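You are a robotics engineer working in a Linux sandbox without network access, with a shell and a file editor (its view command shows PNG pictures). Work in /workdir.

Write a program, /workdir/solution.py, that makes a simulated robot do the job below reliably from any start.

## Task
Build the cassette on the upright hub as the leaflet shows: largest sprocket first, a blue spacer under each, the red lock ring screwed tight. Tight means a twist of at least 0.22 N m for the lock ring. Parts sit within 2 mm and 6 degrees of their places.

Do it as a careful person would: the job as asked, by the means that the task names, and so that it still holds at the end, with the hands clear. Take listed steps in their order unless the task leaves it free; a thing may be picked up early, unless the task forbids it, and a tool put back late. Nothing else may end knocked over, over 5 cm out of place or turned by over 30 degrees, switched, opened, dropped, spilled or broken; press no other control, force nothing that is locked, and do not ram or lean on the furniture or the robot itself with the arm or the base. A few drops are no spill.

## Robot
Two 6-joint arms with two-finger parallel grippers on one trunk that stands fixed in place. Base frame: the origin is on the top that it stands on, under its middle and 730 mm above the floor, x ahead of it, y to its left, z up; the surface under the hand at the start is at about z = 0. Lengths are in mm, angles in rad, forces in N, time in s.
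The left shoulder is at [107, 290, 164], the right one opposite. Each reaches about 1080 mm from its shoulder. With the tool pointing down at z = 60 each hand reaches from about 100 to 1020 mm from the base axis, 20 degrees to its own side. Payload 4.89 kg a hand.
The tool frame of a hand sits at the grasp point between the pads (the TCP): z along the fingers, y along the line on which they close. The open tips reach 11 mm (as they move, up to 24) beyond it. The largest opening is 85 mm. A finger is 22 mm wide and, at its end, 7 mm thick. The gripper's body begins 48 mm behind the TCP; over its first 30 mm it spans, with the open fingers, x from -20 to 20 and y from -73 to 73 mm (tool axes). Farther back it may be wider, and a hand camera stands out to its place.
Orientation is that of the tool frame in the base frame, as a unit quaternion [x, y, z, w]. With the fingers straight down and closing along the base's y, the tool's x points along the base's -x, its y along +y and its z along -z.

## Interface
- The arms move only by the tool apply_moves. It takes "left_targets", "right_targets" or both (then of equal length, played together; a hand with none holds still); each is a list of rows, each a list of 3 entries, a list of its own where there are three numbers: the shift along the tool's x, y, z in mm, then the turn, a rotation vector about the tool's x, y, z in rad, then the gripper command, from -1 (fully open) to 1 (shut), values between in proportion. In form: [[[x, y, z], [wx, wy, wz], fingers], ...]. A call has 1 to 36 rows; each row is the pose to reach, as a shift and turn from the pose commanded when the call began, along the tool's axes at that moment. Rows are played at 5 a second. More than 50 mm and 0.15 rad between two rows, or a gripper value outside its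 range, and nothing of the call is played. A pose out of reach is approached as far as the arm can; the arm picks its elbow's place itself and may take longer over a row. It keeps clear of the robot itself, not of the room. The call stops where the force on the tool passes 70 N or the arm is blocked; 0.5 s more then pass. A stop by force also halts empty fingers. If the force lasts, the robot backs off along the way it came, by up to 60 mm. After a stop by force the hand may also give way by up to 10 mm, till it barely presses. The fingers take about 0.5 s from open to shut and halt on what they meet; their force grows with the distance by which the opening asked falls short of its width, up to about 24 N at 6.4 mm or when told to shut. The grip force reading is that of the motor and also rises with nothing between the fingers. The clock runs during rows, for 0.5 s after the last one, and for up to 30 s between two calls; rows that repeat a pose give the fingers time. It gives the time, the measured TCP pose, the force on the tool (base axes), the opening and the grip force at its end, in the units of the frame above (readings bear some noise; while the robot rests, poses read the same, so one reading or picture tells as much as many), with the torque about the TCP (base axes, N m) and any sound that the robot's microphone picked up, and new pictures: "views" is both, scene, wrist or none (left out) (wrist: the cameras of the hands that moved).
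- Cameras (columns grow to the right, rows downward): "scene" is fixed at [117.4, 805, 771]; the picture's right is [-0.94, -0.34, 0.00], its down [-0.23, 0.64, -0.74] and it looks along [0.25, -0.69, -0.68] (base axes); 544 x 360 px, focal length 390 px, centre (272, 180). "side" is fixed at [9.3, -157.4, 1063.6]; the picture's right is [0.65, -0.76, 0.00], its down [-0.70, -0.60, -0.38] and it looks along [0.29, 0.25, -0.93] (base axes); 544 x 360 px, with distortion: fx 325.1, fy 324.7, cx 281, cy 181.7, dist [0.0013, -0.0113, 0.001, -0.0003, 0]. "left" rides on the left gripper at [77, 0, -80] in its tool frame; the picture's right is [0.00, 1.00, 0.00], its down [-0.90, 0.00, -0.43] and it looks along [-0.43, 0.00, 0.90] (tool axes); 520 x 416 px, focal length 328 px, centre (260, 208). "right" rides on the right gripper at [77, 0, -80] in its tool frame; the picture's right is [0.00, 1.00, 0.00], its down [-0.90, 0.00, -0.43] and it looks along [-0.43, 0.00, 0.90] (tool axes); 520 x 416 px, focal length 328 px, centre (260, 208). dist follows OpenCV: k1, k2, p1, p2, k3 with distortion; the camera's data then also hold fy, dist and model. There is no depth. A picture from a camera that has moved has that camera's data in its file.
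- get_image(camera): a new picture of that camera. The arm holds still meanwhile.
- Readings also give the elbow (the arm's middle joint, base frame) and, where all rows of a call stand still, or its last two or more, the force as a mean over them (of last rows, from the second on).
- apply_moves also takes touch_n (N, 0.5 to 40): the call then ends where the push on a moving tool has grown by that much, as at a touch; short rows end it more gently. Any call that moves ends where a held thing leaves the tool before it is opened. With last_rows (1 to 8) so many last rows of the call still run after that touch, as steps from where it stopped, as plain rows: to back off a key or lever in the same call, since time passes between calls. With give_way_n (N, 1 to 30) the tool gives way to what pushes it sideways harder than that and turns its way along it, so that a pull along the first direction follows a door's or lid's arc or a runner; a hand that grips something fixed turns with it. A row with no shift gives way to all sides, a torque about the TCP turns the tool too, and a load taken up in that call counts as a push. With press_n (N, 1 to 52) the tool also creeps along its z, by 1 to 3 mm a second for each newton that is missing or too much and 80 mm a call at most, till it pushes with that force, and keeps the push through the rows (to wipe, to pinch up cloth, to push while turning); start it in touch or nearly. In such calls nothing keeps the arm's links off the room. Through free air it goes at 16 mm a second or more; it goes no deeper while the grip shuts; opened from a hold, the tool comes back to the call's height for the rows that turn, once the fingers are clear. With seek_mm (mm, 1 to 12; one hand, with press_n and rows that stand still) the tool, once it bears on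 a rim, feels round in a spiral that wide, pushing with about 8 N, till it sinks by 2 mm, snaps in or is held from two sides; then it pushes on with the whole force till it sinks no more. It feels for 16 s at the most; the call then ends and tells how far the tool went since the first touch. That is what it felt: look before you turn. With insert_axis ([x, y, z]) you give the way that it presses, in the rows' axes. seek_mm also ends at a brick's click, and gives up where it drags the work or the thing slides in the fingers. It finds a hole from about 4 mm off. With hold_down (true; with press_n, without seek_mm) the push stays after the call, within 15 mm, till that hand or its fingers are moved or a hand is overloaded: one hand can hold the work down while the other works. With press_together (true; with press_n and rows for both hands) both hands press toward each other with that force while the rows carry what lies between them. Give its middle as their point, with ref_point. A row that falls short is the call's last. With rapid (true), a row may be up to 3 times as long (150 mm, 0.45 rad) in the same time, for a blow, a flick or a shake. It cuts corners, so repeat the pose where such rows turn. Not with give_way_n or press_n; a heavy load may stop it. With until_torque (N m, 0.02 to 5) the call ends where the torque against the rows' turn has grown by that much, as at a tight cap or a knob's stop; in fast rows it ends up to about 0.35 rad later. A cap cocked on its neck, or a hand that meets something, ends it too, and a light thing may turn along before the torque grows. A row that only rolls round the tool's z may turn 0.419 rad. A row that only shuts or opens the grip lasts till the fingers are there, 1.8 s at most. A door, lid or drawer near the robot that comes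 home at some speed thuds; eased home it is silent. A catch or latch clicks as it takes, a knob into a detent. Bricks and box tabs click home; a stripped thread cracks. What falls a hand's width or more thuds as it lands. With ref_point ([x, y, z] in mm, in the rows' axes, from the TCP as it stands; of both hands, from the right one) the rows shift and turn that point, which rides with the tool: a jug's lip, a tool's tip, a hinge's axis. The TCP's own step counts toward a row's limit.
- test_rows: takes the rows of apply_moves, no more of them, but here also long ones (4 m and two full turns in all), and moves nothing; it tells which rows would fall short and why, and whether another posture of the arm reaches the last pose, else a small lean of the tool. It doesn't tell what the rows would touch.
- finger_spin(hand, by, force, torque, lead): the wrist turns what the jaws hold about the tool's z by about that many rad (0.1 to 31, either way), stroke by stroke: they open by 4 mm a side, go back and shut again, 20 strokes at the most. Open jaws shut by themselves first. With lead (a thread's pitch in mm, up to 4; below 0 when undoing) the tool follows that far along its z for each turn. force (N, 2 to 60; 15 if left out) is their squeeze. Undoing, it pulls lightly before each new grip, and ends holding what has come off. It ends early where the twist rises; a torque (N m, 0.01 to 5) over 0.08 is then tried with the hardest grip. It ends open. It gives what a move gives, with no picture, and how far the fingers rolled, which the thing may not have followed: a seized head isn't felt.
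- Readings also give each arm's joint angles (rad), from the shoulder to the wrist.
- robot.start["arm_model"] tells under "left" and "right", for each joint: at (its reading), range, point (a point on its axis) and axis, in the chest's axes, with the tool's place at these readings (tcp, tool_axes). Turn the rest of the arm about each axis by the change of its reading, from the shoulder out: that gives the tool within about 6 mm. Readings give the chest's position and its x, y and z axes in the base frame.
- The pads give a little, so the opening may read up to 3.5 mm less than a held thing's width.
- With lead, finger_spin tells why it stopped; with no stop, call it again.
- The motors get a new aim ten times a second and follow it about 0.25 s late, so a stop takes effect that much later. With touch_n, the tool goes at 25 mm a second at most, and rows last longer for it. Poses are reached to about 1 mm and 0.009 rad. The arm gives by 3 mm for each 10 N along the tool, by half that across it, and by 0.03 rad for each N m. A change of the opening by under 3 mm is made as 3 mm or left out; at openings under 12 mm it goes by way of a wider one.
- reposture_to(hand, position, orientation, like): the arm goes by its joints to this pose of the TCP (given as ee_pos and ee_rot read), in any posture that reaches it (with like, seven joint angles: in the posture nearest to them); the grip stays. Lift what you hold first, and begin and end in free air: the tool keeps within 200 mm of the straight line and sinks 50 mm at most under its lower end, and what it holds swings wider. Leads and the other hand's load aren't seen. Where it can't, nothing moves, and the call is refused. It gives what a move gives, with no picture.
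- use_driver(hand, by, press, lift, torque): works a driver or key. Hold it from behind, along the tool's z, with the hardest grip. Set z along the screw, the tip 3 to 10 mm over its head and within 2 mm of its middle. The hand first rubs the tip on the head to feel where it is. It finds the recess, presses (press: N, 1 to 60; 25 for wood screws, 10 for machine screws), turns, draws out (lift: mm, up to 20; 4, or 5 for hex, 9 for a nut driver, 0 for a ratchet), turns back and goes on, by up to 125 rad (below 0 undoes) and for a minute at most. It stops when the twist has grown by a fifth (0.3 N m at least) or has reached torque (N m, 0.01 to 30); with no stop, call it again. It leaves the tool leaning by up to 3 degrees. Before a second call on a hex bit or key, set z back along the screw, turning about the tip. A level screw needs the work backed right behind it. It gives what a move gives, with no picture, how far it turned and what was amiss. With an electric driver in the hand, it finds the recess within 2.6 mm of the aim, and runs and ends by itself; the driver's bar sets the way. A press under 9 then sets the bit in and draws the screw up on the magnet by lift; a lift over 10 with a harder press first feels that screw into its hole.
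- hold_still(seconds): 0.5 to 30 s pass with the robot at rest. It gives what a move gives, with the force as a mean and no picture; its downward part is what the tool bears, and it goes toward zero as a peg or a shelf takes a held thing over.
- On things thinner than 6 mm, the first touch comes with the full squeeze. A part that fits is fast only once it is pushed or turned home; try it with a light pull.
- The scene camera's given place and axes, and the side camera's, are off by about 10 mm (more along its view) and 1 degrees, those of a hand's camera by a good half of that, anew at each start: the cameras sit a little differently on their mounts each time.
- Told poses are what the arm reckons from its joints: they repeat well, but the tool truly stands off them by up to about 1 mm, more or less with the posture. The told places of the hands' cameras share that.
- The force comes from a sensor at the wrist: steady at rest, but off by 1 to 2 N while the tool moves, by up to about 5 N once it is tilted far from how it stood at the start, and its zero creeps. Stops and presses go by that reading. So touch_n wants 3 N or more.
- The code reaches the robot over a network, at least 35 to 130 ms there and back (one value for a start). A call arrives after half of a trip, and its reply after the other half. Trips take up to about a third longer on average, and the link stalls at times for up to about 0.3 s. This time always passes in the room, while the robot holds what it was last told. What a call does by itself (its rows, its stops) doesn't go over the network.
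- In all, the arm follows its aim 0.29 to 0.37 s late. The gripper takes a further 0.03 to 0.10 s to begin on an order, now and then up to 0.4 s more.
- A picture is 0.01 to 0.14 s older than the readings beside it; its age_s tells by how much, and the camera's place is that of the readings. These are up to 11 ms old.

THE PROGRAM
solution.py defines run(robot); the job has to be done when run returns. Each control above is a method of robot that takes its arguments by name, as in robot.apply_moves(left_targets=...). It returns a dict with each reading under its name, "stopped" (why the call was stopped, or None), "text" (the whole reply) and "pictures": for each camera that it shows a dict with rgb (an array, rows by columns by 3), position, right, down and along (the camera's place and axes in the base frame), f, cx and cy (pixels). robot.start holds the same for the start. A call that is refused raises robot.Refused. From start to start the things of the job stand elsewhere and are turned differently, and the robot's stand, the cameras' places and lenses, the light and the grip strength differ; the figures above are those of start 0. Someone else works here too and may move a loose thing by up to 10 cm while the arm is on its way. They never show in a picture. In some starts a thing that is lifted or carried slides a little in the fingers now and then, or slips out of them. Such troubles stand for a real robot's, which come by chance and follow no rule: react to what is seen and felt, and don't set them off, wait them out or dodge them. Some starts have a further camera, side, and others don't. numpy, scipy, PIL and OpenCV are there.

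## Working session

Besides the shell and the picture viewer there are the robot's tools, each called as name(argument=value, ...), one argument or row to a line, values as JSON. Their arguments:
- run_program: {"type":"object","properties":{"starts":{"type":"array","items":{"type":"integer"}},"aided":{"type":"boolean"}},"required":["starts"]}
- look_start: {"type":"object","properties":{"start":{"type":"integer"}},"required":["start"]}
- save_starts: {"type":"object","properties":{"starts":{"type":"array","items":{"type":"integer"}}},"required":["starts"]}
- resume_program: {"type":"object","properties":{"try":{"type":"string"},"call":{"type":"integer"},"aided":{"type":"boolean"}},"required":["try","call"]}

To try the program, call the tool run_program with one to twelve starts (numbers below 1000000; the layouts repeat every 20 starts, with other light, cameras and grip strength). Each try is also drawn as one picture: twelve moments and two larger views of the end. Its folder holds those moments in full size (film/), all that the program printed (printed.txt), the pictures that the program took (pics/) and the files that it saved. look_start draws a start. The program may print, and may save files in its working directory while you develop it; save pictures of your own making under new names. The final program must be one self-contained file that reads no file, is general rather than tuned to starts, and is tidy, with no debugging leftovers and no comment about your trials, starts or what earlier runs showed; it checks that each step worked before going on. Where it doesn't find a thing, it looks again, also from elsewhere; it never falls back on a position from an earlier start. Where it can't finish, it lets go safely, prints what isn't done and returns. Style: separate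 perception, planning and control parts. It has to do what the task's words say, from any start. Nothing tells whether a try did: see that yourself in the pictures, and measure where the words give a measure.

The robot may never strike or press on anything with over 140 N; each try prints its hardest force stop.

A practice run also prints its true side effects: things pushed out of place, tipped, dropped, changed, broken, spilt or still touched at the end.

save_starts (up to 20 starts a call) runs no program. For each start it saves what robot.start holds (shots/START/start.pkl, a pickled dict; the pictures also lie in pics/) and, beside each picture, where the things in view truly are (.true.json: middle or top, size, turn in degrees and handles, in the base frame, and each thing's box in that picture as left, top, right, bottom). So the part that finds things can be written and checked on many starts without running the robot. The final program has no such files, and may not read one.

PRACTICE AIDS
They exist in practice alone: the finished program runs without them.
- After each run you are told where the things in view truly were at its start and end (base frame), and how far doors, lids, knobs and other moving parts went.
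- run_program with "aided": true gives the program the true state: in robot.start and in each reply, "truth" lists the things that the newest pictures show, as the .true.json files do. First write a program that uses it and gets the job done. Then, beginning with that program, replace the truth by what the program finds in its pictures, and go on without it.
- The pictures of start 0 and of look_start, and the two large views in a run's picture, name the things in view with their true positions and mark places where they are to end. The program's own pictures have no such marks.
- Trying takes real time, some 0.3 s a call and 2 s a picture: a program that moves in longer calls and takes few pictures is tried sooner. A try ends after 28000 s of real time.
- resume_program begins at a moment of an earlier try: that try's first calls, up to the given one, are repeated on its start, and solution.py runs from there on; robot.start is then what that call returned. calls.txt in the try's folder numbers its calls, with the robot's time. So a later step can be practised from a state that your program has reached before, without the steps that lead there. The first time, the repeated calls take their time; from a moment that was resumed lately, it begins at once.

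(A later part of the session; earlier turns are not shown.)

run_program(
  starts=[0,5,6,3,8,2011,3013,4014,60017,70018,123459,345676],
)

```text
start 0: the program ran to its end; ended at 1006 s after 589 calls; force stops 0; side effects: none; picture: runs/042_start0/film.png
truly, at the start (base frame, mm): cassette spacer middle [220.0, 235.0, 26.0], turned -90.0 degrees; eighteen tooth sprocket middle [417.0, -40.0, 25.0], turned -90.0 degrees; cassette spacer middle [220.0, 325.0, 26.0], turned -90.0 degrees; seventeen tooth sprocket middle [213.0, -145.0, 25.0], turned -73.0 degrees; cassette spacer middle [220.0, 415.0, 26.0], turned -90.0 degrees; sixteen tooth sprocket middle [417.0, -250.0, 25.0], turned -56.0 degrees; cassette spacer middle [315.0, 235.0, 26.0], turned -90.0 degrees; fifteen tooth sprocket middle [315.0, -145.0, 25.0], turned -39.0 degrees; cassette spacer middle [315.0, 325.0, 26.0], turned -90.0 degrees; fourteen tooth sprocket middle [417.0, -145.0, 25.0], turned -22.0 degrees; cassette spacer middle [315.0, 415.0, 26.0], turned -90.0 degrees; thirteen tooth sprocket middle [213.0, -40.0, 25.0], turned -5.0 degrees; cassette spacer middle [410.0, 235.0, 26.0], turned -90.0 degrees; twelve tooth sprocket middle [315.0, -250.0, 25.0], turned 12.0 degrees; cassette spacer middle [410.0, 325.0, 26.0], turned -90.0 degrees; eleven tooth sprocket middle [315.0, -40.0, 25.0], turned 29.0 degrees
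truly, at the end (base frame, mm): cassette spacer middle [335.0, 95.0, 102.0], turned -100.0 degrees; eighteen tooth sprocket middle [335.0, 95.0, 100.0], turned -90.0 degrees; cassette spacer middle [335.0, 95.0, 107.0], turned -100.0 degrees; seventeen tooth sprocket middle [335.0, 95.0, 105.0], turned -91.0 degrees; cassette spacer middle [335.0, 95.0, 97.0], turned -100.0 degrees; sixteen tooth sprocket middle [335.0, 95.0, 109.0], turned -90.0 degrees; cassette spacer middle [335.0, 95.0, 121.0], turned -100.0 degrees; fifteen tooth sprocket middle [335.0, 95.0, 114.0], turned -90.0 degrees; cassette spacer middle [334.0, 95.0, 112.0], turned -100.0 degrees; fourteen tooth sprocket middle [335.0, 95.0, 119.0], turned -90.0 degrees; cassette spacer middle [335.0, 95.0, 117.0], turned -100.0 degrees; thirteen tooth sprocket middle [335.0, 95.0, 124.0], turned -90.0 degrees; cassette spacer middle [335.0, 95.0, 126.0], turned -101.0 degrees; twelve tooth sprocket middle [335.0, 95.0, 129.0], turned 29.0 degrees; cassette spacer middle [335.0, 95.0, 131.0], turned -102.0 degrees; eleven tooth sprocket middle [335.0, 95.0, 134.0], turned -92.0 degrees
The cassette is built and the lock ring is tight.

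start 5: the program ran to its end; ended at 1143 s after 676 calls; force stops 0; side effects: none; picture: runs/042_start5/film.png
truly, at the start (base frame, mm): cassette spacer middle [220.0, 235.0, 26.0], turned -90.0 degrees; eighteen tooth sprocket middle [417.0, -40.0, 25.0], turned -90.0 degrees; cassette spacer middle [220.0, 325.0, 26.0], turned -90.0 degrees; seventeen tooth sprocket middle [213.0, -145.0, 25.0], turned -73.0 degrees; cassette spacer middle [220.0, 415.0, 26.0], turned -90.0 degrees; sixteen tooth sprocket middle [417.0, -250.0, 25.0], turned -56.0 degrees; cassette spacer middle [315.0, 235.0, 26.0], turned -90.0 degrees; fifteen tooth sprocket middle [315.0, -145.0, 25.0], turned -39.0 degrees; cassette spacer middle [315.0, 325.0, 26.0], turned -90.0 degrees; fourteen tooth sprocket middle [417.0, -145.0, 25.0], turned -22.0 degrees; cassette spacer middle [315.0, 415.0, 26.0], turned -90.0 degrees; thirteen tooth sprocket middle [213.0, -40.0, 25.0], turned -5.0 degrees; twelve tooth sprocket middle [315.0, -250.0, 25.0], turned 12.0 degrees; cassette spacer middle [410.0, 325.0, 26.0], turned -90.0 degrees; eleven tooth sprocket middle [315.0, -40.0, 25.0], turned 29.0 degrees; lock ring middle [401.0, 499.0, 15.0], turned 137.0 degrees
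truly, at the end (base frame, mm): cassette spacer middle [335.0, 95.0, 107.0], turned -100.0 degrees; eighteen tooth sprocket middle [335.0, 95.0, 100.0], turned -90.0 degrees; cassette spacer middle [335.0, 95.0, 102.0], turned -100.0 degrees; seventeen tooth sprocket middle [335.0, 95.0, 105.0], turned -90.0 degrees; sixteen tooth sprocket middle [335.0, 95.0, 109.0], turned -91.0 degrees; cassette spacer middle [335.0, 95.0, 121.0], turned -100.0 degrees; fifteen tooth sprocket middle [335.0, 95.0, 114.0], turned -90.0 degrees; cassette spacer middle [335.0, 95.0, 117.0], turned -99.0 degrees; fourteen tooth sprocket middle [335.0, 95.0, 119.0], turned -90.0 degrees; cassette spacer middle [335.0, 95.0, 112.0], turned -100.0 degrees; thirteen tooth sprocket middle [335.0, 95.0, 124.0], turned -90.0 degrees; cassette spacer middle [335.0, 95.0, 131.0], turned -100.0 degrees; twelve tooth sprocket middle [335.0, 95.0, 129.0], turned 29.0 degrees; cassette spacer middle [335.0, 95.0, 126.0], turned -100.0 degrees; eleven tooth sprocket middle [335.0, 95.0, 133.0], turned -92.0 degrees; lock ring middle [335.0, 95.0, 135.0], turned -30.0 degrees
Trying again: the right hand did not get through (stopped in row 8 (right hand): the held thing left the tool; the commanded pose is now the measured one).
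Trying again: the right hand did not get through (stopped in row 8 (right hand): the held thing left the tool; the commanded pose is now the measured one).
The cassette is built and the lock ring is tight.

start 6: the program ran to its end; ended at 1040 s after 551 calls; force stops 0; side effects: none; picture: runs/042_start6/film.png
truly, at the start (base frame, mm): cassette spacer middle [270.0, 235.0, 26.0], turned -90.0 degrees; eighteen tooth sprocket middle [467.0, -40.0, 25.0], turned -90.0 degrees; cassette spacer middle [270.0, 325.0, 26.0], turned -90.0 degrees; seventeen tooth sprocket middle [263.0, -145.0, 25.0], turned -73.0 degrees; cassette spacer middle [270.0, 415.0, 26.0], turned -90.0 degrees; sixteen tooth sprocket middle [467.0, -250.0, 25.0], turned -56.0 degrees; cassette spacer middle [365.0, 235.0, 26.0], turned -90.0 degrees; fifteen tooth sprocket middle [365.0, -145.0, 25.0], turned -39.0 degrees; cassette spacer middle [365.0, 325.0, 26.0], turned -90.0 degrees; fourteen tooth sprocket middle [467.0, -145.0, 25.0], turned -22.0 degrees; cassette spacer middle [365.0, 415.0, 26.0], turned -90.0 degrees; cassette spacer middle [460.0, 235.0, 26.0], turned -90.0 degrees; twelve tooth sprocket middle [365.0, -250.0, 25.0], turned 12.0 degrees; cassette spacer middle [460.0, 325.0, 26.0], turned -90.0 degrees; eleven tooth sprocket middle [365.0, -40.0, 25.0], turned 29.0 degrees; lock ring middle [404.0, 506.0, 12.0], turned 170.0 degrees
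truly, at the end (base frame, mm): cassette spacer middle [385.0, 95.0, 97.0], turned -100.0 degrees; eighteen tooth sprocket middle [385.0, 95.0, 100.0], turned -90.0 degrees; cassette spacer middle [385.0, 95.0, 102.0], turned -100.0 degrees; seventeen tooth sprocket middle [385.0, 95.0, 105.0], turned -90.0 degrees; cassette spacer middle [385.0, 95.0, 107.0], turned -100.0 degrees; sixteen tooth sprocket middle [385.0, 95.0, 109.0], turned -91.0 degrees; cassette spacer middle [385.0, 95.0, 112.0], turned -101.0 degrees; fifteen tooth sprocket middle [385.0, 95.0, 114.0], turned -91.0 degrees; cassette spacer middle [385.0, 95.0, 121.0], turned -100.0 degrees; fourteen tooth sprocket middle [385.0, 95.0, 119.0], turned -90.0 degrees; cassette spacer middle [385.0, 95.0, 117.0], turned -100.0 degrees; thirteen tooth sprocket middle [385.0, 95.0, 124.0], turned -90.0 degrees; cassette spacer middle [385.0, 95.0, 126.0], turned -101.0 degrees; twelve tooth sprocket middle [385.0, 95.0, 129.0], turned 28.0 degrees; cassette spacer middle [385.0, 95.0, 131.0], turned -101.0 degrees; eleven tooth sprocket middle [385.0, 95.0, 134.0], turned -92.0 degrees
The cassette is built and the lock ring is tight.

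start 3: the program ran to its end; ended at 1043 s after 626 calls; force stops 0; side effects: none; picture: runs/042_start3/film.png
truly, at the start (base frame, mm): cassette spacer middle [220.0, 235.0, 26.0], turned -90.0 degrees; eighteen tooth sprocket middle [417.0, -40.0, 25.0], turned -90.0 degrees; cassette spacer middle [220.0, 325.0, 26.0], turned -90.0 degrees; seventeen tooth sprocket middle [213.0, -145.0, 25.0], turned -73.0 degrees; cassette spacer middle [220.0, 415.0, 26.0], turned -90.0 degrees; sixteen tooth sprocket middle [417.0, -250.0, 25.0], turned -56.0 degrees; cassette spacer middle [315.0, 235.0, 26.0], turned -90.0 degrees; fifteen tooth sprocket middle [315.0, -145.0, 25.0], turned -39.0 degrees; cassette spacer middle [315.0, 325.0, 26.0], turned -90.0 degrees; fourteen tooth sprocket middle [417.0, -145.0, 25.0], turned -22.0 degrees; cassette spacer middle [315.0, 415.0, 26.0], turned -90.0 degrees; thirteen tooth sprocket middle [213.0, -40.0, 25.0], turned -5.0 degrees; cassette spacer middle [410.0, 235.0, 26.0], turned -90.0 degrees; twelve tooth sprocket middle [315.0, -250.0, 25.0], turned 12.0 degrees; cassette spacer middle [410.0, 325.0, 26.0], turned -90.0 degrees; eleven tooth sprocket middle [315.0, -40.0, 25.0], turned 29.0 degrees
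truly, at the end (base frame, mm): cassette spacer middle [335.0, 95.0, 97.0], turned -101.0 degrees; eighteen tooth sprocket middle [335.0, 95.0, 100.0], turned -90.0 degrees; cassette spacer middle [335.0, 95.0, 102.0], turned -100.0 degrees; seventeen tooth sprocket middle [335.0, 95.0, 105.0], turned -91.0 degrees; cassette spacer middle [335.0, 95.0, 107.0], turned -101.0 degrees; sixteen tooth sprocket middle [335.0, 95.0, 109.0], turned -91.0 degrees; cassette spacer middle [335.0, 95.0, 112.0], turned -101.0 degrees; fifteen tooth sprocket middle [335.0, 95.0, 114.0], turned -91.0 degrees; cassette spacer middle [335.0, 95.0, 117.0], turned -100.0 degrees; fourteen tooth sprocket middle [335.0, 95.0, 119.0], turned -91.0 degrees; cassette spacer middle [335.0, 95.0, 121.0], turned -101.0 degrees; thirteen tooth sprocket middle [335.0, 95.0, 124.0], turned -91.0 degrees; cassette spacer middle [335.0, 95.0, 126.0], turned -101.0 degrees; twelve tooth sprocket middle [335.0, 95.0, 129.0], turned 29.0 degrees; cassette spacer middle [335.0, 95.0, 131.0], turned -102.0 degrees; eleven tooth sprocket middle [335.0, 95.0, 134.0], turned -92.0 degrees
Trying again: the right hand did not get through (stopped in row 7 (right hand): the held thing left the tool; the commanded pose is now the measured one).
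The cassette is built and the lock ring is tight.

start 8: the program ran to its end; ended at 1006 s after 530 calls; force stops 0; side effects: none; picture: runs/042_start8/film.png
truly, at the start (base frame, mm): cassette spacer middle [270.0, 185.0, 26.0], turned -90.0 degrees; eighteen tooth sprocket middle [467.0, -90.0, 25.0], turned -90.0 degrees; cassette spacer middle [270.0, 275.0, 26.0], turned -90.0 degrees; seventeen tooth sprocket middle [263.0, -195.0, 25.0], turned -73.0 degrees; cassette spacer middle [270.0, 365.0, 26.0], turned -90.0 degrees; sixteen tooth sprocket middle [467.0, -300.0, 25.0], turned -56.0 degrees; cassette spacer middle [365.0, 185.0, 26.0], turned -90.0 degrees; fifteen tooth sprocket middle [365.0, -195.0, 25.0], turned -39.0 degrees; cassette spacer middle [365.0, 275.0, 26.0], turned -90.0 degrees; fourteen tooth sprocket middle [467.0, -195.0, 25.0], turned -22.0 degrees; cassette spacer middle [365.0, 365.0, 26.0], turned -90.0 degrees; thirteen tooth sprocket middle [263.0, -90.0, 25.0], turned -5.0 degrees; cassette spacer middle [460.0, 185.0, 26.0], turned -90.0 degrees; twelve tooth sprocket middle [365.0, -300.0, 25.0], turned 12.0 degrees; cassette spacer middle [460.0, 275.0, 26.0], turned -90.0 degrees; eleven tooth sprocket middle [365.0, -90.0, 25.0], turned 29.0 degrees
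truly, at the end (base frame, mm): cassette spacer middle [385.0, 45.0, 107.0], turned -100.0 degrees; eighteen tooth sprocket middle [385.0, 45.0, 100.0], turned -90.0 degrees; cassette spacer middle [385.0, 45.0, 102.0], turned -100.0 degrees; seventeen tooth sprocket middle [385.0, 45.0, 105.0], turned -90.0 degrees; cassette spacer middle [385.0, 45.0, 97.0], turned -100.0 degrees; sixteen tooth sprocket middle [385.0, 45.0, 109.0], turned -90.0 degrees; cassette spacer middle [385.0, 45.0, 121.0], turned -100.0 degrees; fifteen tooth sprocket middle [385.0, 45.0, 114.0], turned -91.0 degrees; cassette spacer middle [385.0, 45.0, 117.0], turned -100.0 degrees; fourteen tooth sprocket middle [385.0, 45.0, 119.0], turned -90.0 degrees; cassette spacer middle [385.0, 45.0, 112.0], turned -100.0 degrees; thirteen tooth sprocket middle [385.0, 45.0, 124.0], turned -90.0 degrees; cassette spacer middle [385.0, 45.0, 131.0], turned -103.0 degrees; twelve tooth sprocket middle [385.0, 45.0, 129.0], turned 29.0 degrees; cassette spacer middle [385.0, 45.0, 126.0], turned -100.0 degrees; eleven tooth sprocket middle [385.0, 45.0, 133.0], turned -93.0 degrees
The cassette is built and the lock ring is tight.

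start 2011: the program ran to its end; ended at 1151 s after 703 calls; force stops 0; side effects: none; picture: runs/042_start2011/film.png
truly, at the start (base frame, mm): cassette spacer middle [220.0, 235.0, 26.0], turned -90.0 degrees; eighteen tooth sprocket middle [417.0, -40.0, 25.0], turned -90.0 degrees; cassette spacer middle [220.0, 325.0, 26.0], turned -90.0 degrees; seventeen tooth sprocket middle [213.0, -145.0, 25.0], turned -73.0 degrees; cassette spacer middle [220.0, 415.0, 26.0], turned -90.0 degrees; sixteen tooth sprocket middle [417.0, -250.0, 25.0], turned -56.0 degrees; cassette spacer middle [315.0, 235.0, 26.0], turned -90.0 degrees; fifteen tooth sprocket middle [315.0, -145.0, 25.0], turned -39.0 degrees; cassette spacer middle [315.0, 325.0, 26.0], turned -90.0 degrees; fourteen tooth sprocket middle [417.0, -145.0, 25.0], turned -22.0 degrees; cassette spacer middle [315.0, 415.0, 26.0], turned -90.0 degrees; thirteen tooth sprocket middle [213.0, -40.0, 25.0], turned -5.0 degrees; cassette spacer middle [410.0, 235.0, 26.0], turned -90.0 degrees; twelve tooth sprocket middle [315.0, -250.0, 25.0], turned 12.0 degrees; cassette spacer middle [410.0, 325.0, 26.0], turned -90.0 degrees; eleven tooth sprocket middle [315.0, -40.0, 25.0], turned 29.0 degrees
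truly, at the end (base frame, mm): cassette spacer middle [335.0, 95.0, 107.0], turned -99.0 degrees; eighteen tooth sprocket middle [334.0, 95.0, 100.0], turned -90.0 degrees; cassette spacer middle [335.0, 95.0, 102.0], turned -100.0 degrees; seventeen tooth sprocket middle [335.0, 95.0, 105.0], turned -90.0 degrees; cassette spacer middle [335.0, 95.0, 97.0], turned -100.0 degrees; sixteen tooth sprocket middle [335.0, 95.0, 109.0], turned -90.0 degrees; cassette spacer middle [335.0, 95.0, 117.0], turned -100.0 degrees; fifteen tooth sprocket middle [335.0, 95.0, 114.0], turned -90.0 degrees; cassette spacer middle [335.0, 95.0, 112.0], turned -99.0 degrees; fourteen tooth sprocket middle [335.0, 95.0, 119.0], turned -90.0 degrees; cassette spacer middle [335.0, 95.0, 121.0], turned -100.0 degrees; thirteen tooth sprocket middle [335.0, 95.0, 124.0], turned -90.0 degrees; cassette spacer middle [335.0, 95.0, 126.0], turned -100.0 degrees; twelve tooth sprocket middle [335.0, 95.0, 129.0], turned 30.0 degrees; cassette spacer middle [335.0, 95.0, 131.0], turned -93.0 degrees; eleven tooth sprocket middle [334.0, 95.0, 134.0], turned -92.0 degrees
Trying again: the spacer is not where it was.
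Trying again: the spacer is not where it was.
The cassette is built and the lock ring is tight.

start 3013: the program ran to its end; ended at 1085 s after 741 calls; force stops 0; side effects: none; picture: runs/042_start3013/film.png
truly, at the start (base frame, mm): cassette spacer middle [220.0, 235.0, 26.0], turned -90.0 degrees; eighteen tooth sprocket middle [417.0, -40.0, 25.0], turned -90.0 degrees; cassette spacer middle [220.0, 325.0, 26.0], turned -90.0 degrees; seventeen tooth sprocket middle [213.0, -145.0, 25.0], turned -73.0 degrees; cassette spacer middle [220.0, 415.0, 26.0], turned -90.0 degrees; sixteen tooth sprocket middle [417.0, -250.0, 25.0], turned -56.0 degrees; cassette spacer middle [315.0, 235.0, 26.0], turned -90.0 degrees; fifteen tooth sprocket middle [315.0, -145.0, 25.0], turned -39.0 degrees; cassette spacer middle [315.0, 325.0, 26.0], turned -90.0 degrees; fourteen tooth sprocket middle [417.0, -145.0, 25.0], turned -22.0 degrees; cassette spacer middle [315.0, 415.0, 26.0], turned -90.0 degrees; thirteen tooth sprocket middle [213.0, -40.0, 25.0], turned -5.0 degrees; cassette spacer middle [410.0, 235.0, 26.0], turned -90.0 degrees; twelve tooth sprocket middle [315.0, -250.0, 25.0], turned 12.0 degrees; cassette spacer middle [410.0, 325.0, 26.0], turned -90.0 degrees; eleven tooth sprocket middle [315.0, -40.0, 25.0], turned 29.0 degrees
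truly, at the end (base frame, mm): cassette spacer middle [335.0, 96.0, 97.0], turned -100.0 degrees; eighteen tooth sprocket middle [335.0, 95.0, 100.0], turned -90.0 degrees; cassette spacer middle [335.0, 95.0, 102.0], turned -100.0 degrees; seventeen tooth sprocket middle [335.0, 95.0, 105.0], turned -90.0 degrees; cassette spacer middle [335.0, 95.0, 107.0], turned -94.0 degrees; sixteen tooth sprocket middle [335.0, 95.0, 109.0], turned -90.0 degrees; cassette spacer middle [334.0, 96.0, 112.0], turned -100.0 degrees; fifteen tooth sprocket middle [335.0, 96.0, 114.0], turned -90.0 degrees; cassette spacer middle [334.0, 96.0, 117.0], turned -100.0 degrees; fourteen tooth sprocket middle [335.0, 95.0, 119.0], turned -91.0 degrees; cassette spacer middle [335.0, 95.0, 121.0], turned -100.0 degrees; thirteen tooth sprocket middle [335.0, 95.0, 124.0], turned -90.0 degrees; cassette spacer middle [335.0, 95.0, 126.0], turned -87.0 degrees; twelve tooth sprocket middle [335.0, 96.0, 129.0], turned 30.0 degrees; cassette spacer middle [335.0, 96.0, 131.0], turned -94.0 degrees; eleven tooth sprocket middle [291.0, -28.0, 22.0], turned 169.0 degrees
Trying again: the right hand did not get through (stopped in row 6 (right hand): the held thing left the tool; the commanded pose is now the measured one).
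The 11-tooth sprocket is not in its place.
Trying again: the fingers missed the 11-tooth sprocket.
The 11-tooth sprocket is not in its place.
Trying again: the fingers missed the 11-tooth sprocket.
The 11-tooth sprocket is not in its place.
Trying again: the fingers missed the 11-tooth sprocket.
The 11-tooth sprocket is not in its place.
Trying again: the fingers missed the 11-tooth sprocket.
The 11-tooth sprocket is not in its place.
Trying again: the fingers missed the 11-tooth sprocket.
The 11-tooth sprocket is not in its place.
Trying again: the fingers missed the 11-tooth sprocket.
The 11-tooth sprocket is not in its place.
Trying again: the fingers missed the 11-tooth sprocket.
The 11-tooth sprocket is not in its place.
Trying again: the fingers missed the 11-tooth sprocket.
The 11-tooth sprocket is not in its place.
Trying again: the fingers missed the 11-tooth sprocket.
The 11-tooth sprocket is not in its place.
Trying again: the fingers missed the 11-tooth sprocket.
The 11-tooth sprocket is not in its place.
Trying again: the fingers missed the 11-tooth sprocket.
The 11-tooth sprocket is not in its place.
Trying again: the fingers missed the 11-tooth sprocket.
The 11-tooth sprocket is not in its place.
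Trying again: the fingers missed the 11-tooth sprocket.
Not done (the 11-tooth sprocket would not go on): not on the hub: 11-tooth sprocket, lock ring; the lock ring is not known to be tight.

start 4014: the program ran to its end; ended at 1035 s after 603 calls; force stops 0; side effects: none; picture: runs/042_start4014/film.png
truly, at the start (base frame, mm): cassette spacer middle [220.0, 235.0, 26.0], turned -90.0 degrees; eighteen tooth sprocket middle [417.0, -40.0, 25.0], turned -90.0 degrees; cassette spacer middle [220.0, 325.0, 26.0], turned -90.0 degrees; seventeen tooth sprocket middle [213.0, -145.0, 25.0], turned -73.0 degrees; cassette spacer middle [220.0, 415.0, 26.0], turned -90.0 degrees; sixteen tooth sprocket middle [417.0, -250.0, 25.0], turned -56.0 degrees; cassette spacer middle [315.0, 235.0, 26.0], turned -90.0 degrees; fifteen tooth sprocket middle [315.0, -145.0, 25.0], turned -39.0 degrees; cassette spacer middle [315.0, 325.0, 26.0], turned -90.0 degrees; fourteen tooth sprocket middle [417.0, -145.0, 25.0], turned -22.0 degrees; cassette spacer middle [315.0, 415.0, 26.0], turned -90.0 degrees; thirteen tooth sprocket middle [213.0, -40.0, 25.0], turned -5.0 degrees; cassette spacer middle [410.0, 235.0, 26.0], turned -90.0 degrees; twelve tooth sprocket middle [315.0, -250.0, 25.0], turned 12.0 degrees; cassette spacer middle [410.0, 325.0, 26.0], turned -90.0 degrees; eleven tooth sprocket middle [315.0, -40.0, 25.0], turned 29.0 degrees
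truly, at the end (base frame, mm): cassette spacer middle [335.0, 95.0, 102.0], turned -90.0 degrees; eighteen tooth sprocket middle [335.0, 95.0, 100.0], turned -91.0 degrees; cassette spacer middle [335.0, 95.0, 107.0], turned -101.0 degrees; seventeen tooth sprocket middle [335.0, 95.0, 105.0], turned -90.0 degrees; cassette spacer middle [335.0, 95.0, 97.0], turned -101.0 degrees; sixteen tooth sprocket middle [335.0, 95.0, 109.0], turned -91.0 degrees; cassette spacer middle [335.0, 95.0, 121.0], turned -100.0 degrees; fifteen tooth sprocket middle [335.0, 95.0, 114.0], turned -90.0 degrees; cassette spacer middle [335.0, 95.0, 117.0], turned -100.0 degrees; fourteen tooth sprocket middle [335.0, 95.0, 119.0], turned -90.0 degrees; cassette spacer middle [335.0, 95.0, 112.0], turned -100.0 degrees; thirteen tooth sprocket middle [335.0, 95.0, 124.0], turned -89.0 degrees; cassette spacer middle [335.0, 95.0, 126.0], turned -100.0 degrees; twelve tooth sprocket middle [335.0, 95.0, 129.0], turned 29.0 degrees; cassette spacer middle [335.0, 95.0, 131.0], turned -101.0 degrees; eleven tooth sprocket middle [335.0, 95.0, 134.0], turned -91.0 degrees
The cassette is built and the lock ring is tight.

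start 60017: the program ran to its end; ended at 1007 s after 599 calls; force stops 0; side effects: none; picture: runs/042_start60017/film.png
truly, at the start (base frame, mm): cassette spacer middle [220.0, 235.0, 26.0], turned -90.0 degrees; eighteen tooth sprocket middle [417.0, -40.0, 25.0], turned -90.0 degrees; cassette spacer middle [220.0, 325.0, 26.0], turned -90.0 degrees; seventeen tooth sprocket middle [213.0, -145.0, 25.0], turned -73.0 degrees; cassette spacer middle [220.0, 415.0, 26.0], turned -90.0 degrees; sixteen tooth sprocket middle [417.0, -250.0, 25.0], turned -56.0 degrees; cassette spacer middle [315.0, 235.0, 26.0], turned -90.0 degrees; fifteen tooth sprocket middle [315.0, -145.0, 25.0], turned -39.0 degrees; cassette spacer middle [315.0, 325.0, 26.0], turned -90.0 degrees; fourteen tooth sprocket middle [417.0, -145.0, 25.0], turned -22.0 degrees; cassette spacer middle [315.0, 415.0, 26.0], turned -90.0 degrees; thirteen tooth sprocket middle [213.0, -40.0, 25.0], turned -5.0 degrees; cassette spacer middle [410.0, 235.0, 26.0], turned -90.0 degrees; twelve tooth sprocket middle [315.0, -250.0, 25.0], turned 12.0 degrees; cassette spacer middle [410.0, 325.0, 26.0], turned -90.0 degrees; eleven tooth sprocket middle [315.0, -40.0, 25.0], turned 29.0 degrees
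truly, at the end (base frame, mm): cassette spacer middle [335.0, 95.0, 107.0], turned -99.0 degrees; eighteen tooth sprocket middle [335.0, 95.0, 100.0], turned -90.0 degrees; cassette spacer middle [335.0, 95.0, 102.0], turned -100.0 degrees; seventeen tooth sprocket middle [335.0, 95.0, 105.0], turned -90.0 degrees; cassette spacer middle [335.0, 95.0, 97.0], turned -100.0 degrees; sixteen tooth sprocket middle [335.0, 95.0, 109.0], turned -90.0 degrees; cassette spacer middle [335.0, 95.0, 121.0], turned -100.0 degrees; fifteen tooth sprocket middle [335.0, 95.0, 114.0], turned -90.0 degrees; cassette spacer middle [335.0, 95.0, 117.0], turned -100.0 degrees; fourteen tooth sprocket middle [335.0, 95.0, 119.0], turned -90.0 degrees; cassette spacer middle [335.0, 95.0, 112.0], turned -100.0 degrees; thirteen tooth sprocket middle [335.0, 95.0, 124.0], turned -90.0 degrees; cassette spacer middle [335.0, 95.0, 126.0], turned -100.0 degrees; twelve tooth sprocket middle [335.0, 95.0, 129.0], turned 29.0 degrees; cassette spacer middle [335.0, 95.0, 131.0], turned -100.0 degrees; eleven tooth sprocket middle [335.0, 95.0, 134.0], turned -91.0 degrees
The cassette is built and the lock ring is tight.

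start 70018: the program ran to its end; ended at 980 s after 577 calls; force stops 0; side effects: none; picture: runs/042_start70018/film.png
truly, at the start (base frame, mm): cassette spacer middle [220.0, 235.0, 26.0], turned -90.0 degrees; eighteen tooth sprocket middle [417.0, -40.0, 25.0], turned -90.0 degrees; cassette spacer middle [220.0, 325.0, 26.0], turned -90.0 degrees; seventeen tooth sprocket middle [213.0, -145.0, 25.0], turned -73.0 degrees; cassette spacer middle [220.0, 415.0, 26.0], turned -90.0 degrees; sixteen tooth sprocket middle [417.0, -250.0, 25.0], turned -56.0 degrees; cassette spacer middle [315.0, 235.0, 26.0], turned -90.0 degrees; fifteen tooth sprocket middle [315.0, -145.0, 25.0], turned -39.0 degrees; cassette spacer middle [315.0, 325.0, 26.0], turned -90.0 degrees; fourteen tooth sprocket middle [417.0, -145.0, 25.0], turned -22.0 degrees; cassette spacer middle [315.0, 415.0, 26.0], turned -90.0 degrees; thirteen tooth sprocket middle [213.0, -40.0, 25.0], turned -5.0 degrees; cassette spacer middle [410.0, 235.0, 26.0], turned -90.0 degrees; twelve tooth sprocket middle [315.0, -250.0, 25.0], turned 12.0 degrees; cassette spacer middle [410.0, 325.0, 26.0], turned -90.0 degrees; eleven tooth sprocket middle [315.0, -40.0, 25.0], turned 29.0 degrees
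truly, at the end (base frame, mm): cassette spacer middle [335.0, 95.0, 97.0], turned -100.0 degrees; eighteen tooth sprocket middle [335.0, 95.0, 100.0], turned -91.0 degrees; cassette spacer middle [335.0, 95.0, 102.0], turned -101.0 degrees; seventeen tooth sprocket middle [335.0, 95.0, 105.0], turned -91.0 degrees; cassette spacer middle [335.0, 95.0, 107.0], turned -101.0 degrees; sixteen tooth sprocket middle [335.0, 95.0, 109.0], turned -90.0 degrees; cassette spacer middle [335.0, 95.0, 112.0], turned -100.0 degrees; fifteen tooth sprocket middle [335.0, 95.0, 114.0], turned -90.0 degrees; cassette spacer middle [335.0, 95.0, 117.0], turned -88.0 degrees; fourteen tooth sprocket middle [335.0, 95.0, 119.0], turned -91.0 degrees; cassette spacer middle [335.0, 95.0, 121.0], turned -98.0 degrees; thirteen tooth sprocket middle [335.0, 95.0, 124.0], turned -90.0 degrees; twelve tooth sprocket middle [335.0, 95.0, 128.0], turned 29.0 degrees; cassette spacer middle [335.0, 95.0, 131.0], turned -103.0 degrees; eleven tooth sprocket middle [335.0, 95.0, 133.0], turned -92.0 degrees; lock ring middle [335.0, 95.0, 135.0], turned 157.0 degrees
The cassette is built and the lock ring is tight.

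start 123459: the program ran to its end; ended at 1032 s after 647 calls; force stops 0; side effects: none; picture: runs/042_start123459/film.png
truly, at the start (base frame, mm): cassette spacer middle [220.0, 235.0, 26.0], turned -90.0 degrees; eighteen tooth sprocket middle [417.0, -40.0, 25.0], turned -90.0 degrees; cassette spacer middle [220.0, 325.0, 26.0], turned -90.0 degrees; seventeen tooth sprocket middle [213.0, -145.0, 25.0], turned -73.0 degrees; cassette spacer middle [220.0, 415.0, 26.0], turned -90.0 degrees; sixteen tooth sprocket middle [417.0, -250.0, 25.0], turned -56.0 degrees; cassette spacer middle [315.0, 235.0, 26.0], turned -90.0 degrees; fifteen tooth sprocket middle [315.0, -145.0, 25.0], turned -39.0 degrees; cassette spacer middle [315.0, 325.0, 26.0], turned -90.0 degrees; fourteen tooth sprocket middle [417.0, -145.0, 25.0], turned -22.0 degrees; cassette spacer middle [315.0, 415.0, 26.0], turned -90.0 degrees; thirteen tooth sprocket middle [213.0, -40.0, 25.0], turned -5.0 degrees; cassette spacer middle [410.0, 235.0, 26.0], turned -90.0 degrees; twelve tooth sprocket middle [315.0, -250.0, 25.0], turned 12.0 degrees; cassette spacer middle [410.0, 325.0, 26.0], turned -90.0 degrees; eleven tooth sprocket middle [315.0, -40.0, 25.0], turned 29.0 degrees
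truly, at the end (base frame, mm): cassette spacer middle [335.0, 95.0, 107.0], turned -89.0 degrees; eighteen tooth sprocket middle [335.0, 95.0, 100.0], turned -89.0 degrees; cassette spacer middle [335.0, 95.0, 102.0], turned -100.0 degrees; seventeen tooth sprocket middle [335.0, 95.0, 105.0], turned -90.0 degrees; cassette spacer middle [335.0, 95.0, 97.0], turned -98.0 degrees; sixteen tooth sprocket middle [335.0, 95.0, 109.0], turned -90.0 degrees; cassette spacer middle [335.0, 95.0, 121.0], turned -99.0 degrees; fifteen tooth sprocket middle [335.0, 95.0, 114.0], turned -90.0 degrees; cassette spacer middle [335.0, 95.0, 117.0], turned -99.0 degrees; fourteen tooth sprocket middle [335.0, 95.0, 119.0], turned -89.0 degrees; cassette spacer middle [335.0, 95.0, 112.0], turned -100.0 degrees; thirteen tooth sprocket middle [335.0, 95.0, 124.0], turned -90.0 degrees; cassette spacer middle [335.0, 95.0, 131.0], turned -102.0 degrees; twelve tooth sprocket middle [335.0, 95.0, 129.0], turned 29.0 degrees; cassette spacer middle [335.0, 95.0, 126.0], turned -100.0 degrees; eleven tooth sprocket middle [335.0, 95.0, 133.0], turned -91.0 degrees
Trying again: the 16-tooth sprocket did not go down.
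The 11-tooth sprocket is not in its place.
The cassette is built and the lock ring is tight.

start 345676: the program ran to its end; ended at 1015 s after 580 calls; force stops 0; side effects: none; picture: runs/042_start345676/film.png
truly, at the start (base frame, mm): cassette spacer middle [220.0, 235.0, 26.0], turned -90.0 degrees; eighteen tooth sprocket middle [417.0, -40.0, 25.0], turned -90.0 degrees; cassette spacer middle [220.0, 325.0, 26.0], turned -90.0 degrees; seventeen tooth sprocket middle [213.0, -145.0, 25.0], turned -73.0 degrees; cassette spacer middle [220.0, 415.0, 26.0], turned -90.0 degrees; sixteen tooth sprocket middle [417.0, -250.0, 25.0], turned -56.0 degrees; cassette spacer middle [315.0, 235.0, 26.0], turned -90.0 degrees; fifteen tooth sprocket middle [315.0, -145.0, 25.0], turned -39.0 degrees; cassette spacer middle [315.0, 325.0, 26.0], turned -90.0 degrees; fourteen tooth sprocket middle [417.0, -145.0, 25.0], turned -22.0 degrees; cassette spacer middle [315.0, 415.0, 26.0], turned -90.0 degrees; thirteen tooth sprocket middle [213.0, -40.0, 25.0], turned -5.0 degrees; cassette spacer middle [410.0, 235.0, 26.0], turned -90.0 degrees; twelve tooth sprocket middle [315.0, -250.0, 25.0], turned 12.0 degrees; cassette spacer middle [410.0, 325.0, 26.0], turned -90.0 degrees; eleven tooth sprocket middle [315.0, -40.0, 25.0], turned 29.0 degrees
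truly, at the end (base frame, mm): cassette spacer middle [335.0, 95.0, 97.0], turned -100.0 degrees; eighteen tooth sprocket middle [335.0, 95.0, 100.0], turned -90.0 degrees; cassette spacer middle [335.0, 95.0, 102.0], turned -100.0 degrees; seventeen tooth sprocket middle [335.0, 95.0, 105.0], turned -90.0 degrees; cassette spacer middle [335.0, 95.0, 107.0], turned -101.0 degrees; sixteen tooth sprocket middle [335.0, 95.0, 109.0], turned -90.0 degrees; cassette spacer middle [335.0, 95.0, 112.0], turned -100.0 degrees; fifteen tooth sprocket middle [335.0, 95.0, 114.0], turned -90.0 degrees; cassette spacer middle [335.0, 95.0, 117.0], turned -100.0 degrees; fourteen tooth sprocket middle [335.0, 95.0, 119.0], turned -90.0 degrees; cassette spacer middle [335.0, 95.0, 121.0], turned -100.0 degrees; thirteen tooth sprocket middle [335.0, 95.0, 124.0], turned -90.0 degrees; cassette spacer middle [335.0, 95.0, 126.0], turned -100.0 degrees; twelve tooth sprocket middle [335.0, 95.0, 129.0], turned 29.0 degrees; cassette spacer middle [335.0, 95.0, 131.0], turned -102.0 degrees; eleven tooth sprocket middle [335.0, 95.0, 134.0], turned -91.0 degrees
The cassette is built and the lock ring is tight.
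```

```bash
cd /workdir; grep -n "#15" runs/042_start3013/trace.txt | cut -c1-170 | head -30; cat tmp/off.py
```

```text
156:[783 #15 v94] pick 11-tooth sprocket [315.2, -39.6, 24.5] y28.5 t[0.0, 0.0] hand 69 0.0
157:[788 #15 v94] grip 48.8 bite 4.0 [-0.6  0.5  1.8] [-0.5  0.6 -0.5]
158:[792 #15 v94] stop right [335.3, -6.1, 192.8] y27.1 t[0.0, 0.0] [-0.5  0.4  0.5] stopped in row 6 (right hand): the held thing left the tool; the commanded pose is no
159:[792 #15 v94] TROUBLE the right hand did not get through (stopped in row 6 (right hand): the held thing left the tool; the commanded pose is now the measured one)
160:[800 #15 v96] hub [334.7, 95.4, 133.4] y-90.5 t[0.0, 0.0] [48 36 48 48 72] [48  7 48 21 25]
161:[800 #15 v96] on hub [-0.1, -0.4, 1.2] y-0.2 t[1.1, -1.7] want 1.4 [[61 26]] [[28 20]]
162:[800 #15 v96] on hub [-0.1, -0.5, 3.3] y-2.6 t[0.3, 3.7] want 1.4 [[59 27]] [[30 18]]
163:[800 #15 v96] on hub [-0.0, -2.4, 5.0] y21.9 t[0.8, 1.1] want 1.4 [[61 27]] [[35 20]]
164:[806 #15 v96] pick 11-tooth sprocket [332.2, 95.4, 138.3] y127.8 t[1.1, -0.9] hand -44 0.02
165:[811 #15 v96] grip 41.6 bite 4.4 [-0.3  1.   1.1] [-0.3  0.2 -0. ]
166:[811 #15 v96] TROUBLE the fingers missed the 11-tooth sprocket
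167:[820 #15 v98] hub [334.7, 95.3, 133.4] y-90.5 t[-0.1, -0.0] [48 36 48 48 72] [48  8 48 24 24]
168:[820 #15 v98] on hub [0.1, -0.6, 2.0] y-0.9 t[-0.3, -3.3] want 1.4 [[61 27]] [[20 21]]
169:[820 #15 v98] on hub [-0.6, 0.1, 2.4] y0.6 t[4.7, -0.6] want 1.4 [[61 27]] [[25 23]]
170:[820 #15 v98] on hub [0.5, -7.3, 5.0] y11.0 t[16.2, 3.0] want 1.4 [[61 28]] [[38 21]]
171:[828 #15 v98] pick 11-tooth sprocket [327.3, 94.8, 138.4] y-46.8 t[2.9, -16.2] hand 100 0.07
172:[833 #15 v98] grip 41.6 bite 6.3 [0.3 1.  2.9] [ 0.2 -0.  -1.2]
173:[833 #15 v98] TROUBLE the fingers missed the 11-tooth sprocket
174:[844 #15 v100] hub [334.7, 95.3, 133.4] y-90.5 t[-0.0, -0.0] [48 36 48 48 72] [48  8 48 22 32]
175:[844 #15 v100] on hub [0.1, -0.4, 1.4] y-1.6 t[-0.1, -1.5] want 1.4 [[61 28]] [[17 16]]
176:[844 #15 v100] on hub [-0.1, 0.1, 0.3] y-0.9 t[-0.3, 5.6] want 1.4 [[59 28]] [[28 23]]
177:[844 #15 v100] on hub [0.5, -7.1, 4.6] y11.4 t[16.2, 3.1] want 1.4 [[61 28]] [[41 20]]
178:[852 #15 v100] pick 11-tooth sprocket [327.6, 94.8, 138.0] y-46.4 t[3.0, -16.2] hand 109 0.29
179:[856 #15 v100] grip 45.2 bite 3.6 [0.7 0.8 2.4] [-0.5 -0.4 -1.3]
180:[856 #15 v100] TROUBLE the fingers missed the 11-tooth sprocket
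181:[868 #15 v102] hub [334.9, 95.7, 133.4] y-90.5 t[-0.1, -0.0] [48 36 48 48 72] [48  8 48 24 32]
182:[868 #15 v102] on hub [0.2, -0.8, 1.7] y-2.0 t[-2.0, -1.2] want 1.4 [[61 28]] [[24 20]]
183:[868 #15 v102] on hub [-0.0, -0.4, 1.5] y-2.9 t[5.9, 1.5] want 1.4 [[62 27]] [[29 16]]
184:[868 #15 v102] on hub [0.6, -7.7, 6.3] y21.6 t[19.0, 4.6] want 1.4 [[60 28]] [[31 23]]
185:[875 #15 v102] pick 11-tooth sprocket [327.2, 95.2, 139.7] y160.1 t[4.4, -19.1] hand -61 0.35
import sys,pickle,glob,os
sys.path.insert(0,'tmp')
from geo import gam,mont,crop
for f in sorted(glob.glob('src/[123]0_*.py'))+sorted(glob.glob('src/2[1-9]_*.py')): exec(compile(open(f).read(),f,'exec'))
def ps(P): return f'{np.round(P.p,2)} yaw {np.degrees(P.yaw):.2f} tilt {np.round(np.degrees(P.R[:2,2]),2)}'
np.set_printoptions(suppress=True,linewidth=200)
def V(run,n,offset=0.0):
    run=glob.glob(f'runs/{run:03d}_*')[0] if isinstance(run,int) else run
    d=pickle.load(open(f'{run}/v_{n}.pkl','rb'))
    v=View(d['pic'],d['opening'],Pose(**d['mount']),offset); v.extra=d.get('extra'); return v
def overlay(v,items,u=260,w=260,h=110,s=3,g=.7):
    im=np.ascontiguousarray(gam(crop(v.rgb,u,w,h,s),g))
    for C,P in items:
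        for c in C:
            pts,q,n,vis,fo=locate_edges(v,c,P,1.5); uv=v.project(P.apply(pts)); e=((uv-q)*n).sum(1)
            for (a,b),vi,f,ee in zip((uv-.5-[u-h,w-h])*s,vis,fo,e):
                if vi: cv2.circle(im,(int(a*16),int(b*16)),14,(0,255,0) if f and abs(ee)<.9 else (255,0,0),-1,cv2.LINE_AA,4)
    return im
```

```bash
cd /workdir; for s in 5 3 2011 123459; do echo "=== $s"; grep -n -B4 -A6 "TROUBLE" runs/042_start$s/trace.txt | cut -c1-190; done | head -120
```

```text
=== 5
18-[147 #0 v22] on hub [-0.1, 0.1, -33.9] y0.0 t[-3.7, -0.0] want -34.0 [[72 70]] [[33 35]]
19-[161 #1 v24] pick 18-tooth sprocket [416.9, -41.0, 26.1] y-10.3 t[0.0, 0.0] hand 0 0.0
20-[166 #1 v24] grip 76.8 bite 4.3 [-0.5  0.3  1.1] [-0.3  0.4 -0.2]
21-[168 #1 v24] stop right [416.7, -41.1, 165.9] y-0.2 t[-0.0, -0.2] [-0.3 -0.3 -0.4] stopped in row 8 (right hand): the held thing left the tool; the commanded pose is now the measured one
22:[168 #1 v24] TROUBLE the right hand did not get through (stopped in row 8 (right hand): the held thing left the tool; the commanded pose is now the measured one)
23-[177 #1 v26] hub [334.9, 94.0, 133.5] y-90.3 t[-0.1, 0.0] [48 36 48 48 72] [48 20 48 17 42]
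24-[177 #1 v26] on hub [0.3, -0.7, -33.0] y-0.2 t[-3.8, -2.9] want -32.2 [[110  27]] [[18 18]]
25-[177 #1 v26] on hub [-0.3, -0.4, 5.0] y-0.0 t[0.8, -10.1] want -32.2 [[113  26]] [[30 19]]
26-[177 #1 v26] on hub [0.2, 8.8, -1.9] y7.3 t[-1.8, 14.4] want -32.2 [[100  29]] [[28 15]]
27-[185 #1 v29] survey right False 12[ 314 -252   28] 14[ 416 -147   27] 11[315 -41  25] 16[ 416 -252   27] 15[ 314 -147   27] 18[417 -42  25] 17[ 213 -146   27] 13[213 -41  24]
28-[208 #1 v31] pick 18-tooth sprocket [416.9, -40.4, 25.9] y106.4 t[0.0, 0.0] hand -4 0.0
--
48-[306 #2 v42] on hub [-0.0, -0.2, -29.5] y-0.0 t[-0.0, 0.6] want -29.2 [[72 70]] [[42 30]]
49-[321 #3 v44] pick 17-tooth sprocket [212.5, -146.1, 25.6] y-73.3 t[0.0, 0.0] hand 6 0.0
50-[326 #3 v44] grip 72.7 bite 3.8 [-0.3 -0.1  1.2] [-0.2  0.1 -0.9]
51-[328 #3 v44] stop right [212.3, -146.4, 188.2] y6.2 t[0.1, -0.2] [-0.6 -0.1 -0.8] stopped in row 8 (right hand): the held thing left the tool; the commanded pose is now the measured one
52:[328 #3 v44] TROUBLE the right hand did not get through (stopped in row 8 (right hand): the held thing left the tool; the commanded pose is now the measured one)
53-[336 #3 v46] hub [335.3, 94.0, 133.5] y-90.3 t[-0.1, 0.0] [48 36 48 48 72] [48 11 48 17 50]
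54-[336 #3 v46] on hub [0.1, -1.0, -27.2] y-0.8 t[1.1, -7.1] want -27.4 [[103  25]] [[27 20]]
55-[336 #3 v46] on hub [0.3, -1.0, -29.3] y-0.0 t[0.5, 2.9] want -27.4 [[102  27]] [[35 22]]
56-[336 #3 v46] on hub [0.4, 6.7, 3.5] y13.7 t[4.4, -10.8] want -27.4 [[103  25]] [[40  8]]
57-[344 #3 v49] survey right False 16[ 416 -252   27] 12[ 314 -252   27] 14[ 416 -147   27] 13[212 -41  24] 15[ 314 -147   26] 11[314 -41  25] 17[ 212 -147   26]
58-[365 #3 v51] pick 17-tooth sprocket [212.3, -146.9, 25.8] y-73.0 t[0.0, 0.0] hand 6 0.0
=== 3
38-[236 #2 v32] on hub [0.0, 0.1, -29.7] y-0.0 t[0.6, 0.7] want -29.2 [[72 70]] [[42 29]]
39-[250 #3 v34] pick 17-tooth sprocket [212.6, -145.0, 25.5] y-73.3 t[0.0, 0.0] hand 6 0.0
40-[254 #3 v34] grip 72.9 bite 4.5 [-0.5 -0.2  1.7] [ 0.5  0.5 -0.1]
41-[256 #3 v34] stop right [212.0, -144.8, 144.2] y6.1 t[0.0, -0.3] [-0.1  0.3 -0.4] stopped in row 7 (right hand): the held thing left the tool; the commanded pose is now the measured one
42:[256 #3 v34] TROUBLE the right hand did not get through (stopped in row 7 (right hand): the held thing left the tool; the commanded pose is now the measured one)
43-[266 #3 v36] hub [334.5, 95.1, 133.1] y-90.3 t[0.0, 0.0] [48 36 48 48 72] [48 10 48 17 44]
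44-[266 #3 v36] on hub [0.1, -0.6, -27.7] y-0.8 t[1.3, -7.2] want -27.4 [[103  25]] [[18 16]]
45-[266 #3 v36] on hub [0.1, -0.7, -28.0] y-3.6 t[1.8, -3.3] want -27.4 [[103  26]] [[29 16]]
46-[266 #3 v36] on hub [0.2, 6.1, 2.2] y14.3 t[-17.1, -4.7] want -27.4 [[100  27]] [[37  3]]
47-[274 #3 v39] survey right False 12[ 314 -250   27] 11[315 -40  26] 16[ 417 -250   27] 14[ 417 -145   26] 17[ 213 -144   26] 15[ 315 -145   27] 13[213 -39  25]
48-[296 #3 v41] pick 17-tooth sprocket [213.2, -144.5, 25.5] y-72.1 t[0.0, 0.0] hand 7 0.0
=== 2011
65-[374 #5 v46] entry -5.8 of -6.5 [ 0.4  0.7 -0.1] -0.02
66-[379 #5 v46] down -23.9 of -24.4 [0.4 1.2 0.6] 0.01
67-[383 #5 v47] hub [334.6, 95.4, 133.2] y-90.1 t[-0.1, -0.0] [48 36 48 48 72] [48  9 48 24 39]
68-[383 #5 v47] on hub [-0.1, 0.4, -23.7] y-0.1 t[0.1, -0.1] want -22.6 [[94 28]] [[85 28]]
69:[434 #6 v52] TROUBLE the spacer is not where it was
70-[448 #6 v56] survey left False lo[325 464  23] sp[315 415  28] sp[315 325  27] sp[315 235  26] sp[411 325  26] sp[411 235  26]
71-[470 #6 v58] pick spacer [315.5, 324.9, 25.4] y0.0 t[0.0, 0.0] hand 0 0.0
72-[474 #6 v58] grip 40.8 bite 4.6 [ 0. -1.  1.] [ 0.9 -0.7 -0. ]
73-[479 #6 v59] held [-1.2, -0.2, -14.8] y-0.2 t[1.4, 1.4]
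74-[479 #6 v59] hub [334.6, 94.4, 133.0] y-89.8 t[-0.1, -0.0] [48 68 48 48 72] [48 48 41 15 50]
75-[482 #6 v60] held [1.1, 0.1, -17.7] y-0.2 t[0.2, -0.0]
--
88-[550 #7 v68] entry -6.3 of -6.5 [-0.4  1.3  1.3] 0.01
89-[555 #7 v68] down -18.9 of -19.6 [0.8 0.8 0.5] 0.01
90-[559 #7 v69] hub [334.7, 94.9, 133.2] y-90.1 t[-0.1, -0.0] [48 36 48 48 72] [48  9 48 20 38]
91-[559 #7 v69] on hub [-0.2, 0.2, -18.6] y-0.4 t[0.1, -0.1] want -17.8 [[88 28]] [[81 28]]
92:[609 #8 v74] TROUBLE the spacer is not where it was
93-[623 #8 v78] survey left False lo[325 464  23] sp[315 415  28] sp[315 235  27] sp[411 325  26] sp[411 236  27]
94-[645 #8 v80] pick spacer [315.0, 234.9, 25.8] y0.5 t[0.0, 0.0] hand 1 0.0
95-[650 #8 v80] grip 40.8 bite 5.1 [-0.1 -1.1  0.8] [ 0.3 -0.7 -0.5]
96-[654 #8 v81] held [0.1, -0.1, -17.3] y0.1 t[-0.6, 0.4]
97-[654 #8 v81] hub [334.5, 94.6, 133.0] y-89.8 t[-0.1, -0.0] [48 70 48 48 72] [48 46 33 17 47]
98-[657 #8 v82] held [0.3, -0.0, -17.2] y0.1 t[0.6, 0.0]
=== 123459
62-[344 #5 v45] hub [335.6, 95.3, 132.9] y-90.3 t[0.0, -0.0] [40 52 48 48 72] [40 34 30 44 31]
63-[347 #5 v46] held [-0.6, -0.1, -12.3] y-67.4 t[0.1, -0.0]
64-[347 #5 v46] hub [335.3, 95.2, 132.9] y-90.2 t[-0.1, 0.0] [ 88  88  96  96 144] [81 43 71 61 59]
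65-[356 #5 v46] entry -2.4 of -6.5 [ 0.6 -5.5 10.3] 0.01
66:[356 #5 v46] TROUBLE the 16-tooth sprocket did not go down
67-[370 #5 v51] held [-4.1, -0.1, -11.9] y-68.3 t[-9.7, -0.7]
68-[370 #5 v51] hub [335.3, 95.0, 132.9] y-90.3 t[-0.0, 0.1] [40 51 48 48 72] [40 32 30 42 28]
69-[373 #5 v52] held [-4.2, -0.1, -11.7] y-68.2 t[-9.6, -1.0]
70-[373 #5 v52] hub [335.0, 95.1, 132.9] y-90.3 t[-0.0, 0.1] [ 88 123  96  96 144] [73 79 68 74 45]
71-[382 #5 v52] entry -6.3 of -6.5 [ 0.  -0.1  0.3] 0.01
72-[387 #5 v52] down -21.4 of -21.6 [ 0.2  0.1 -0.1] 0.02
```

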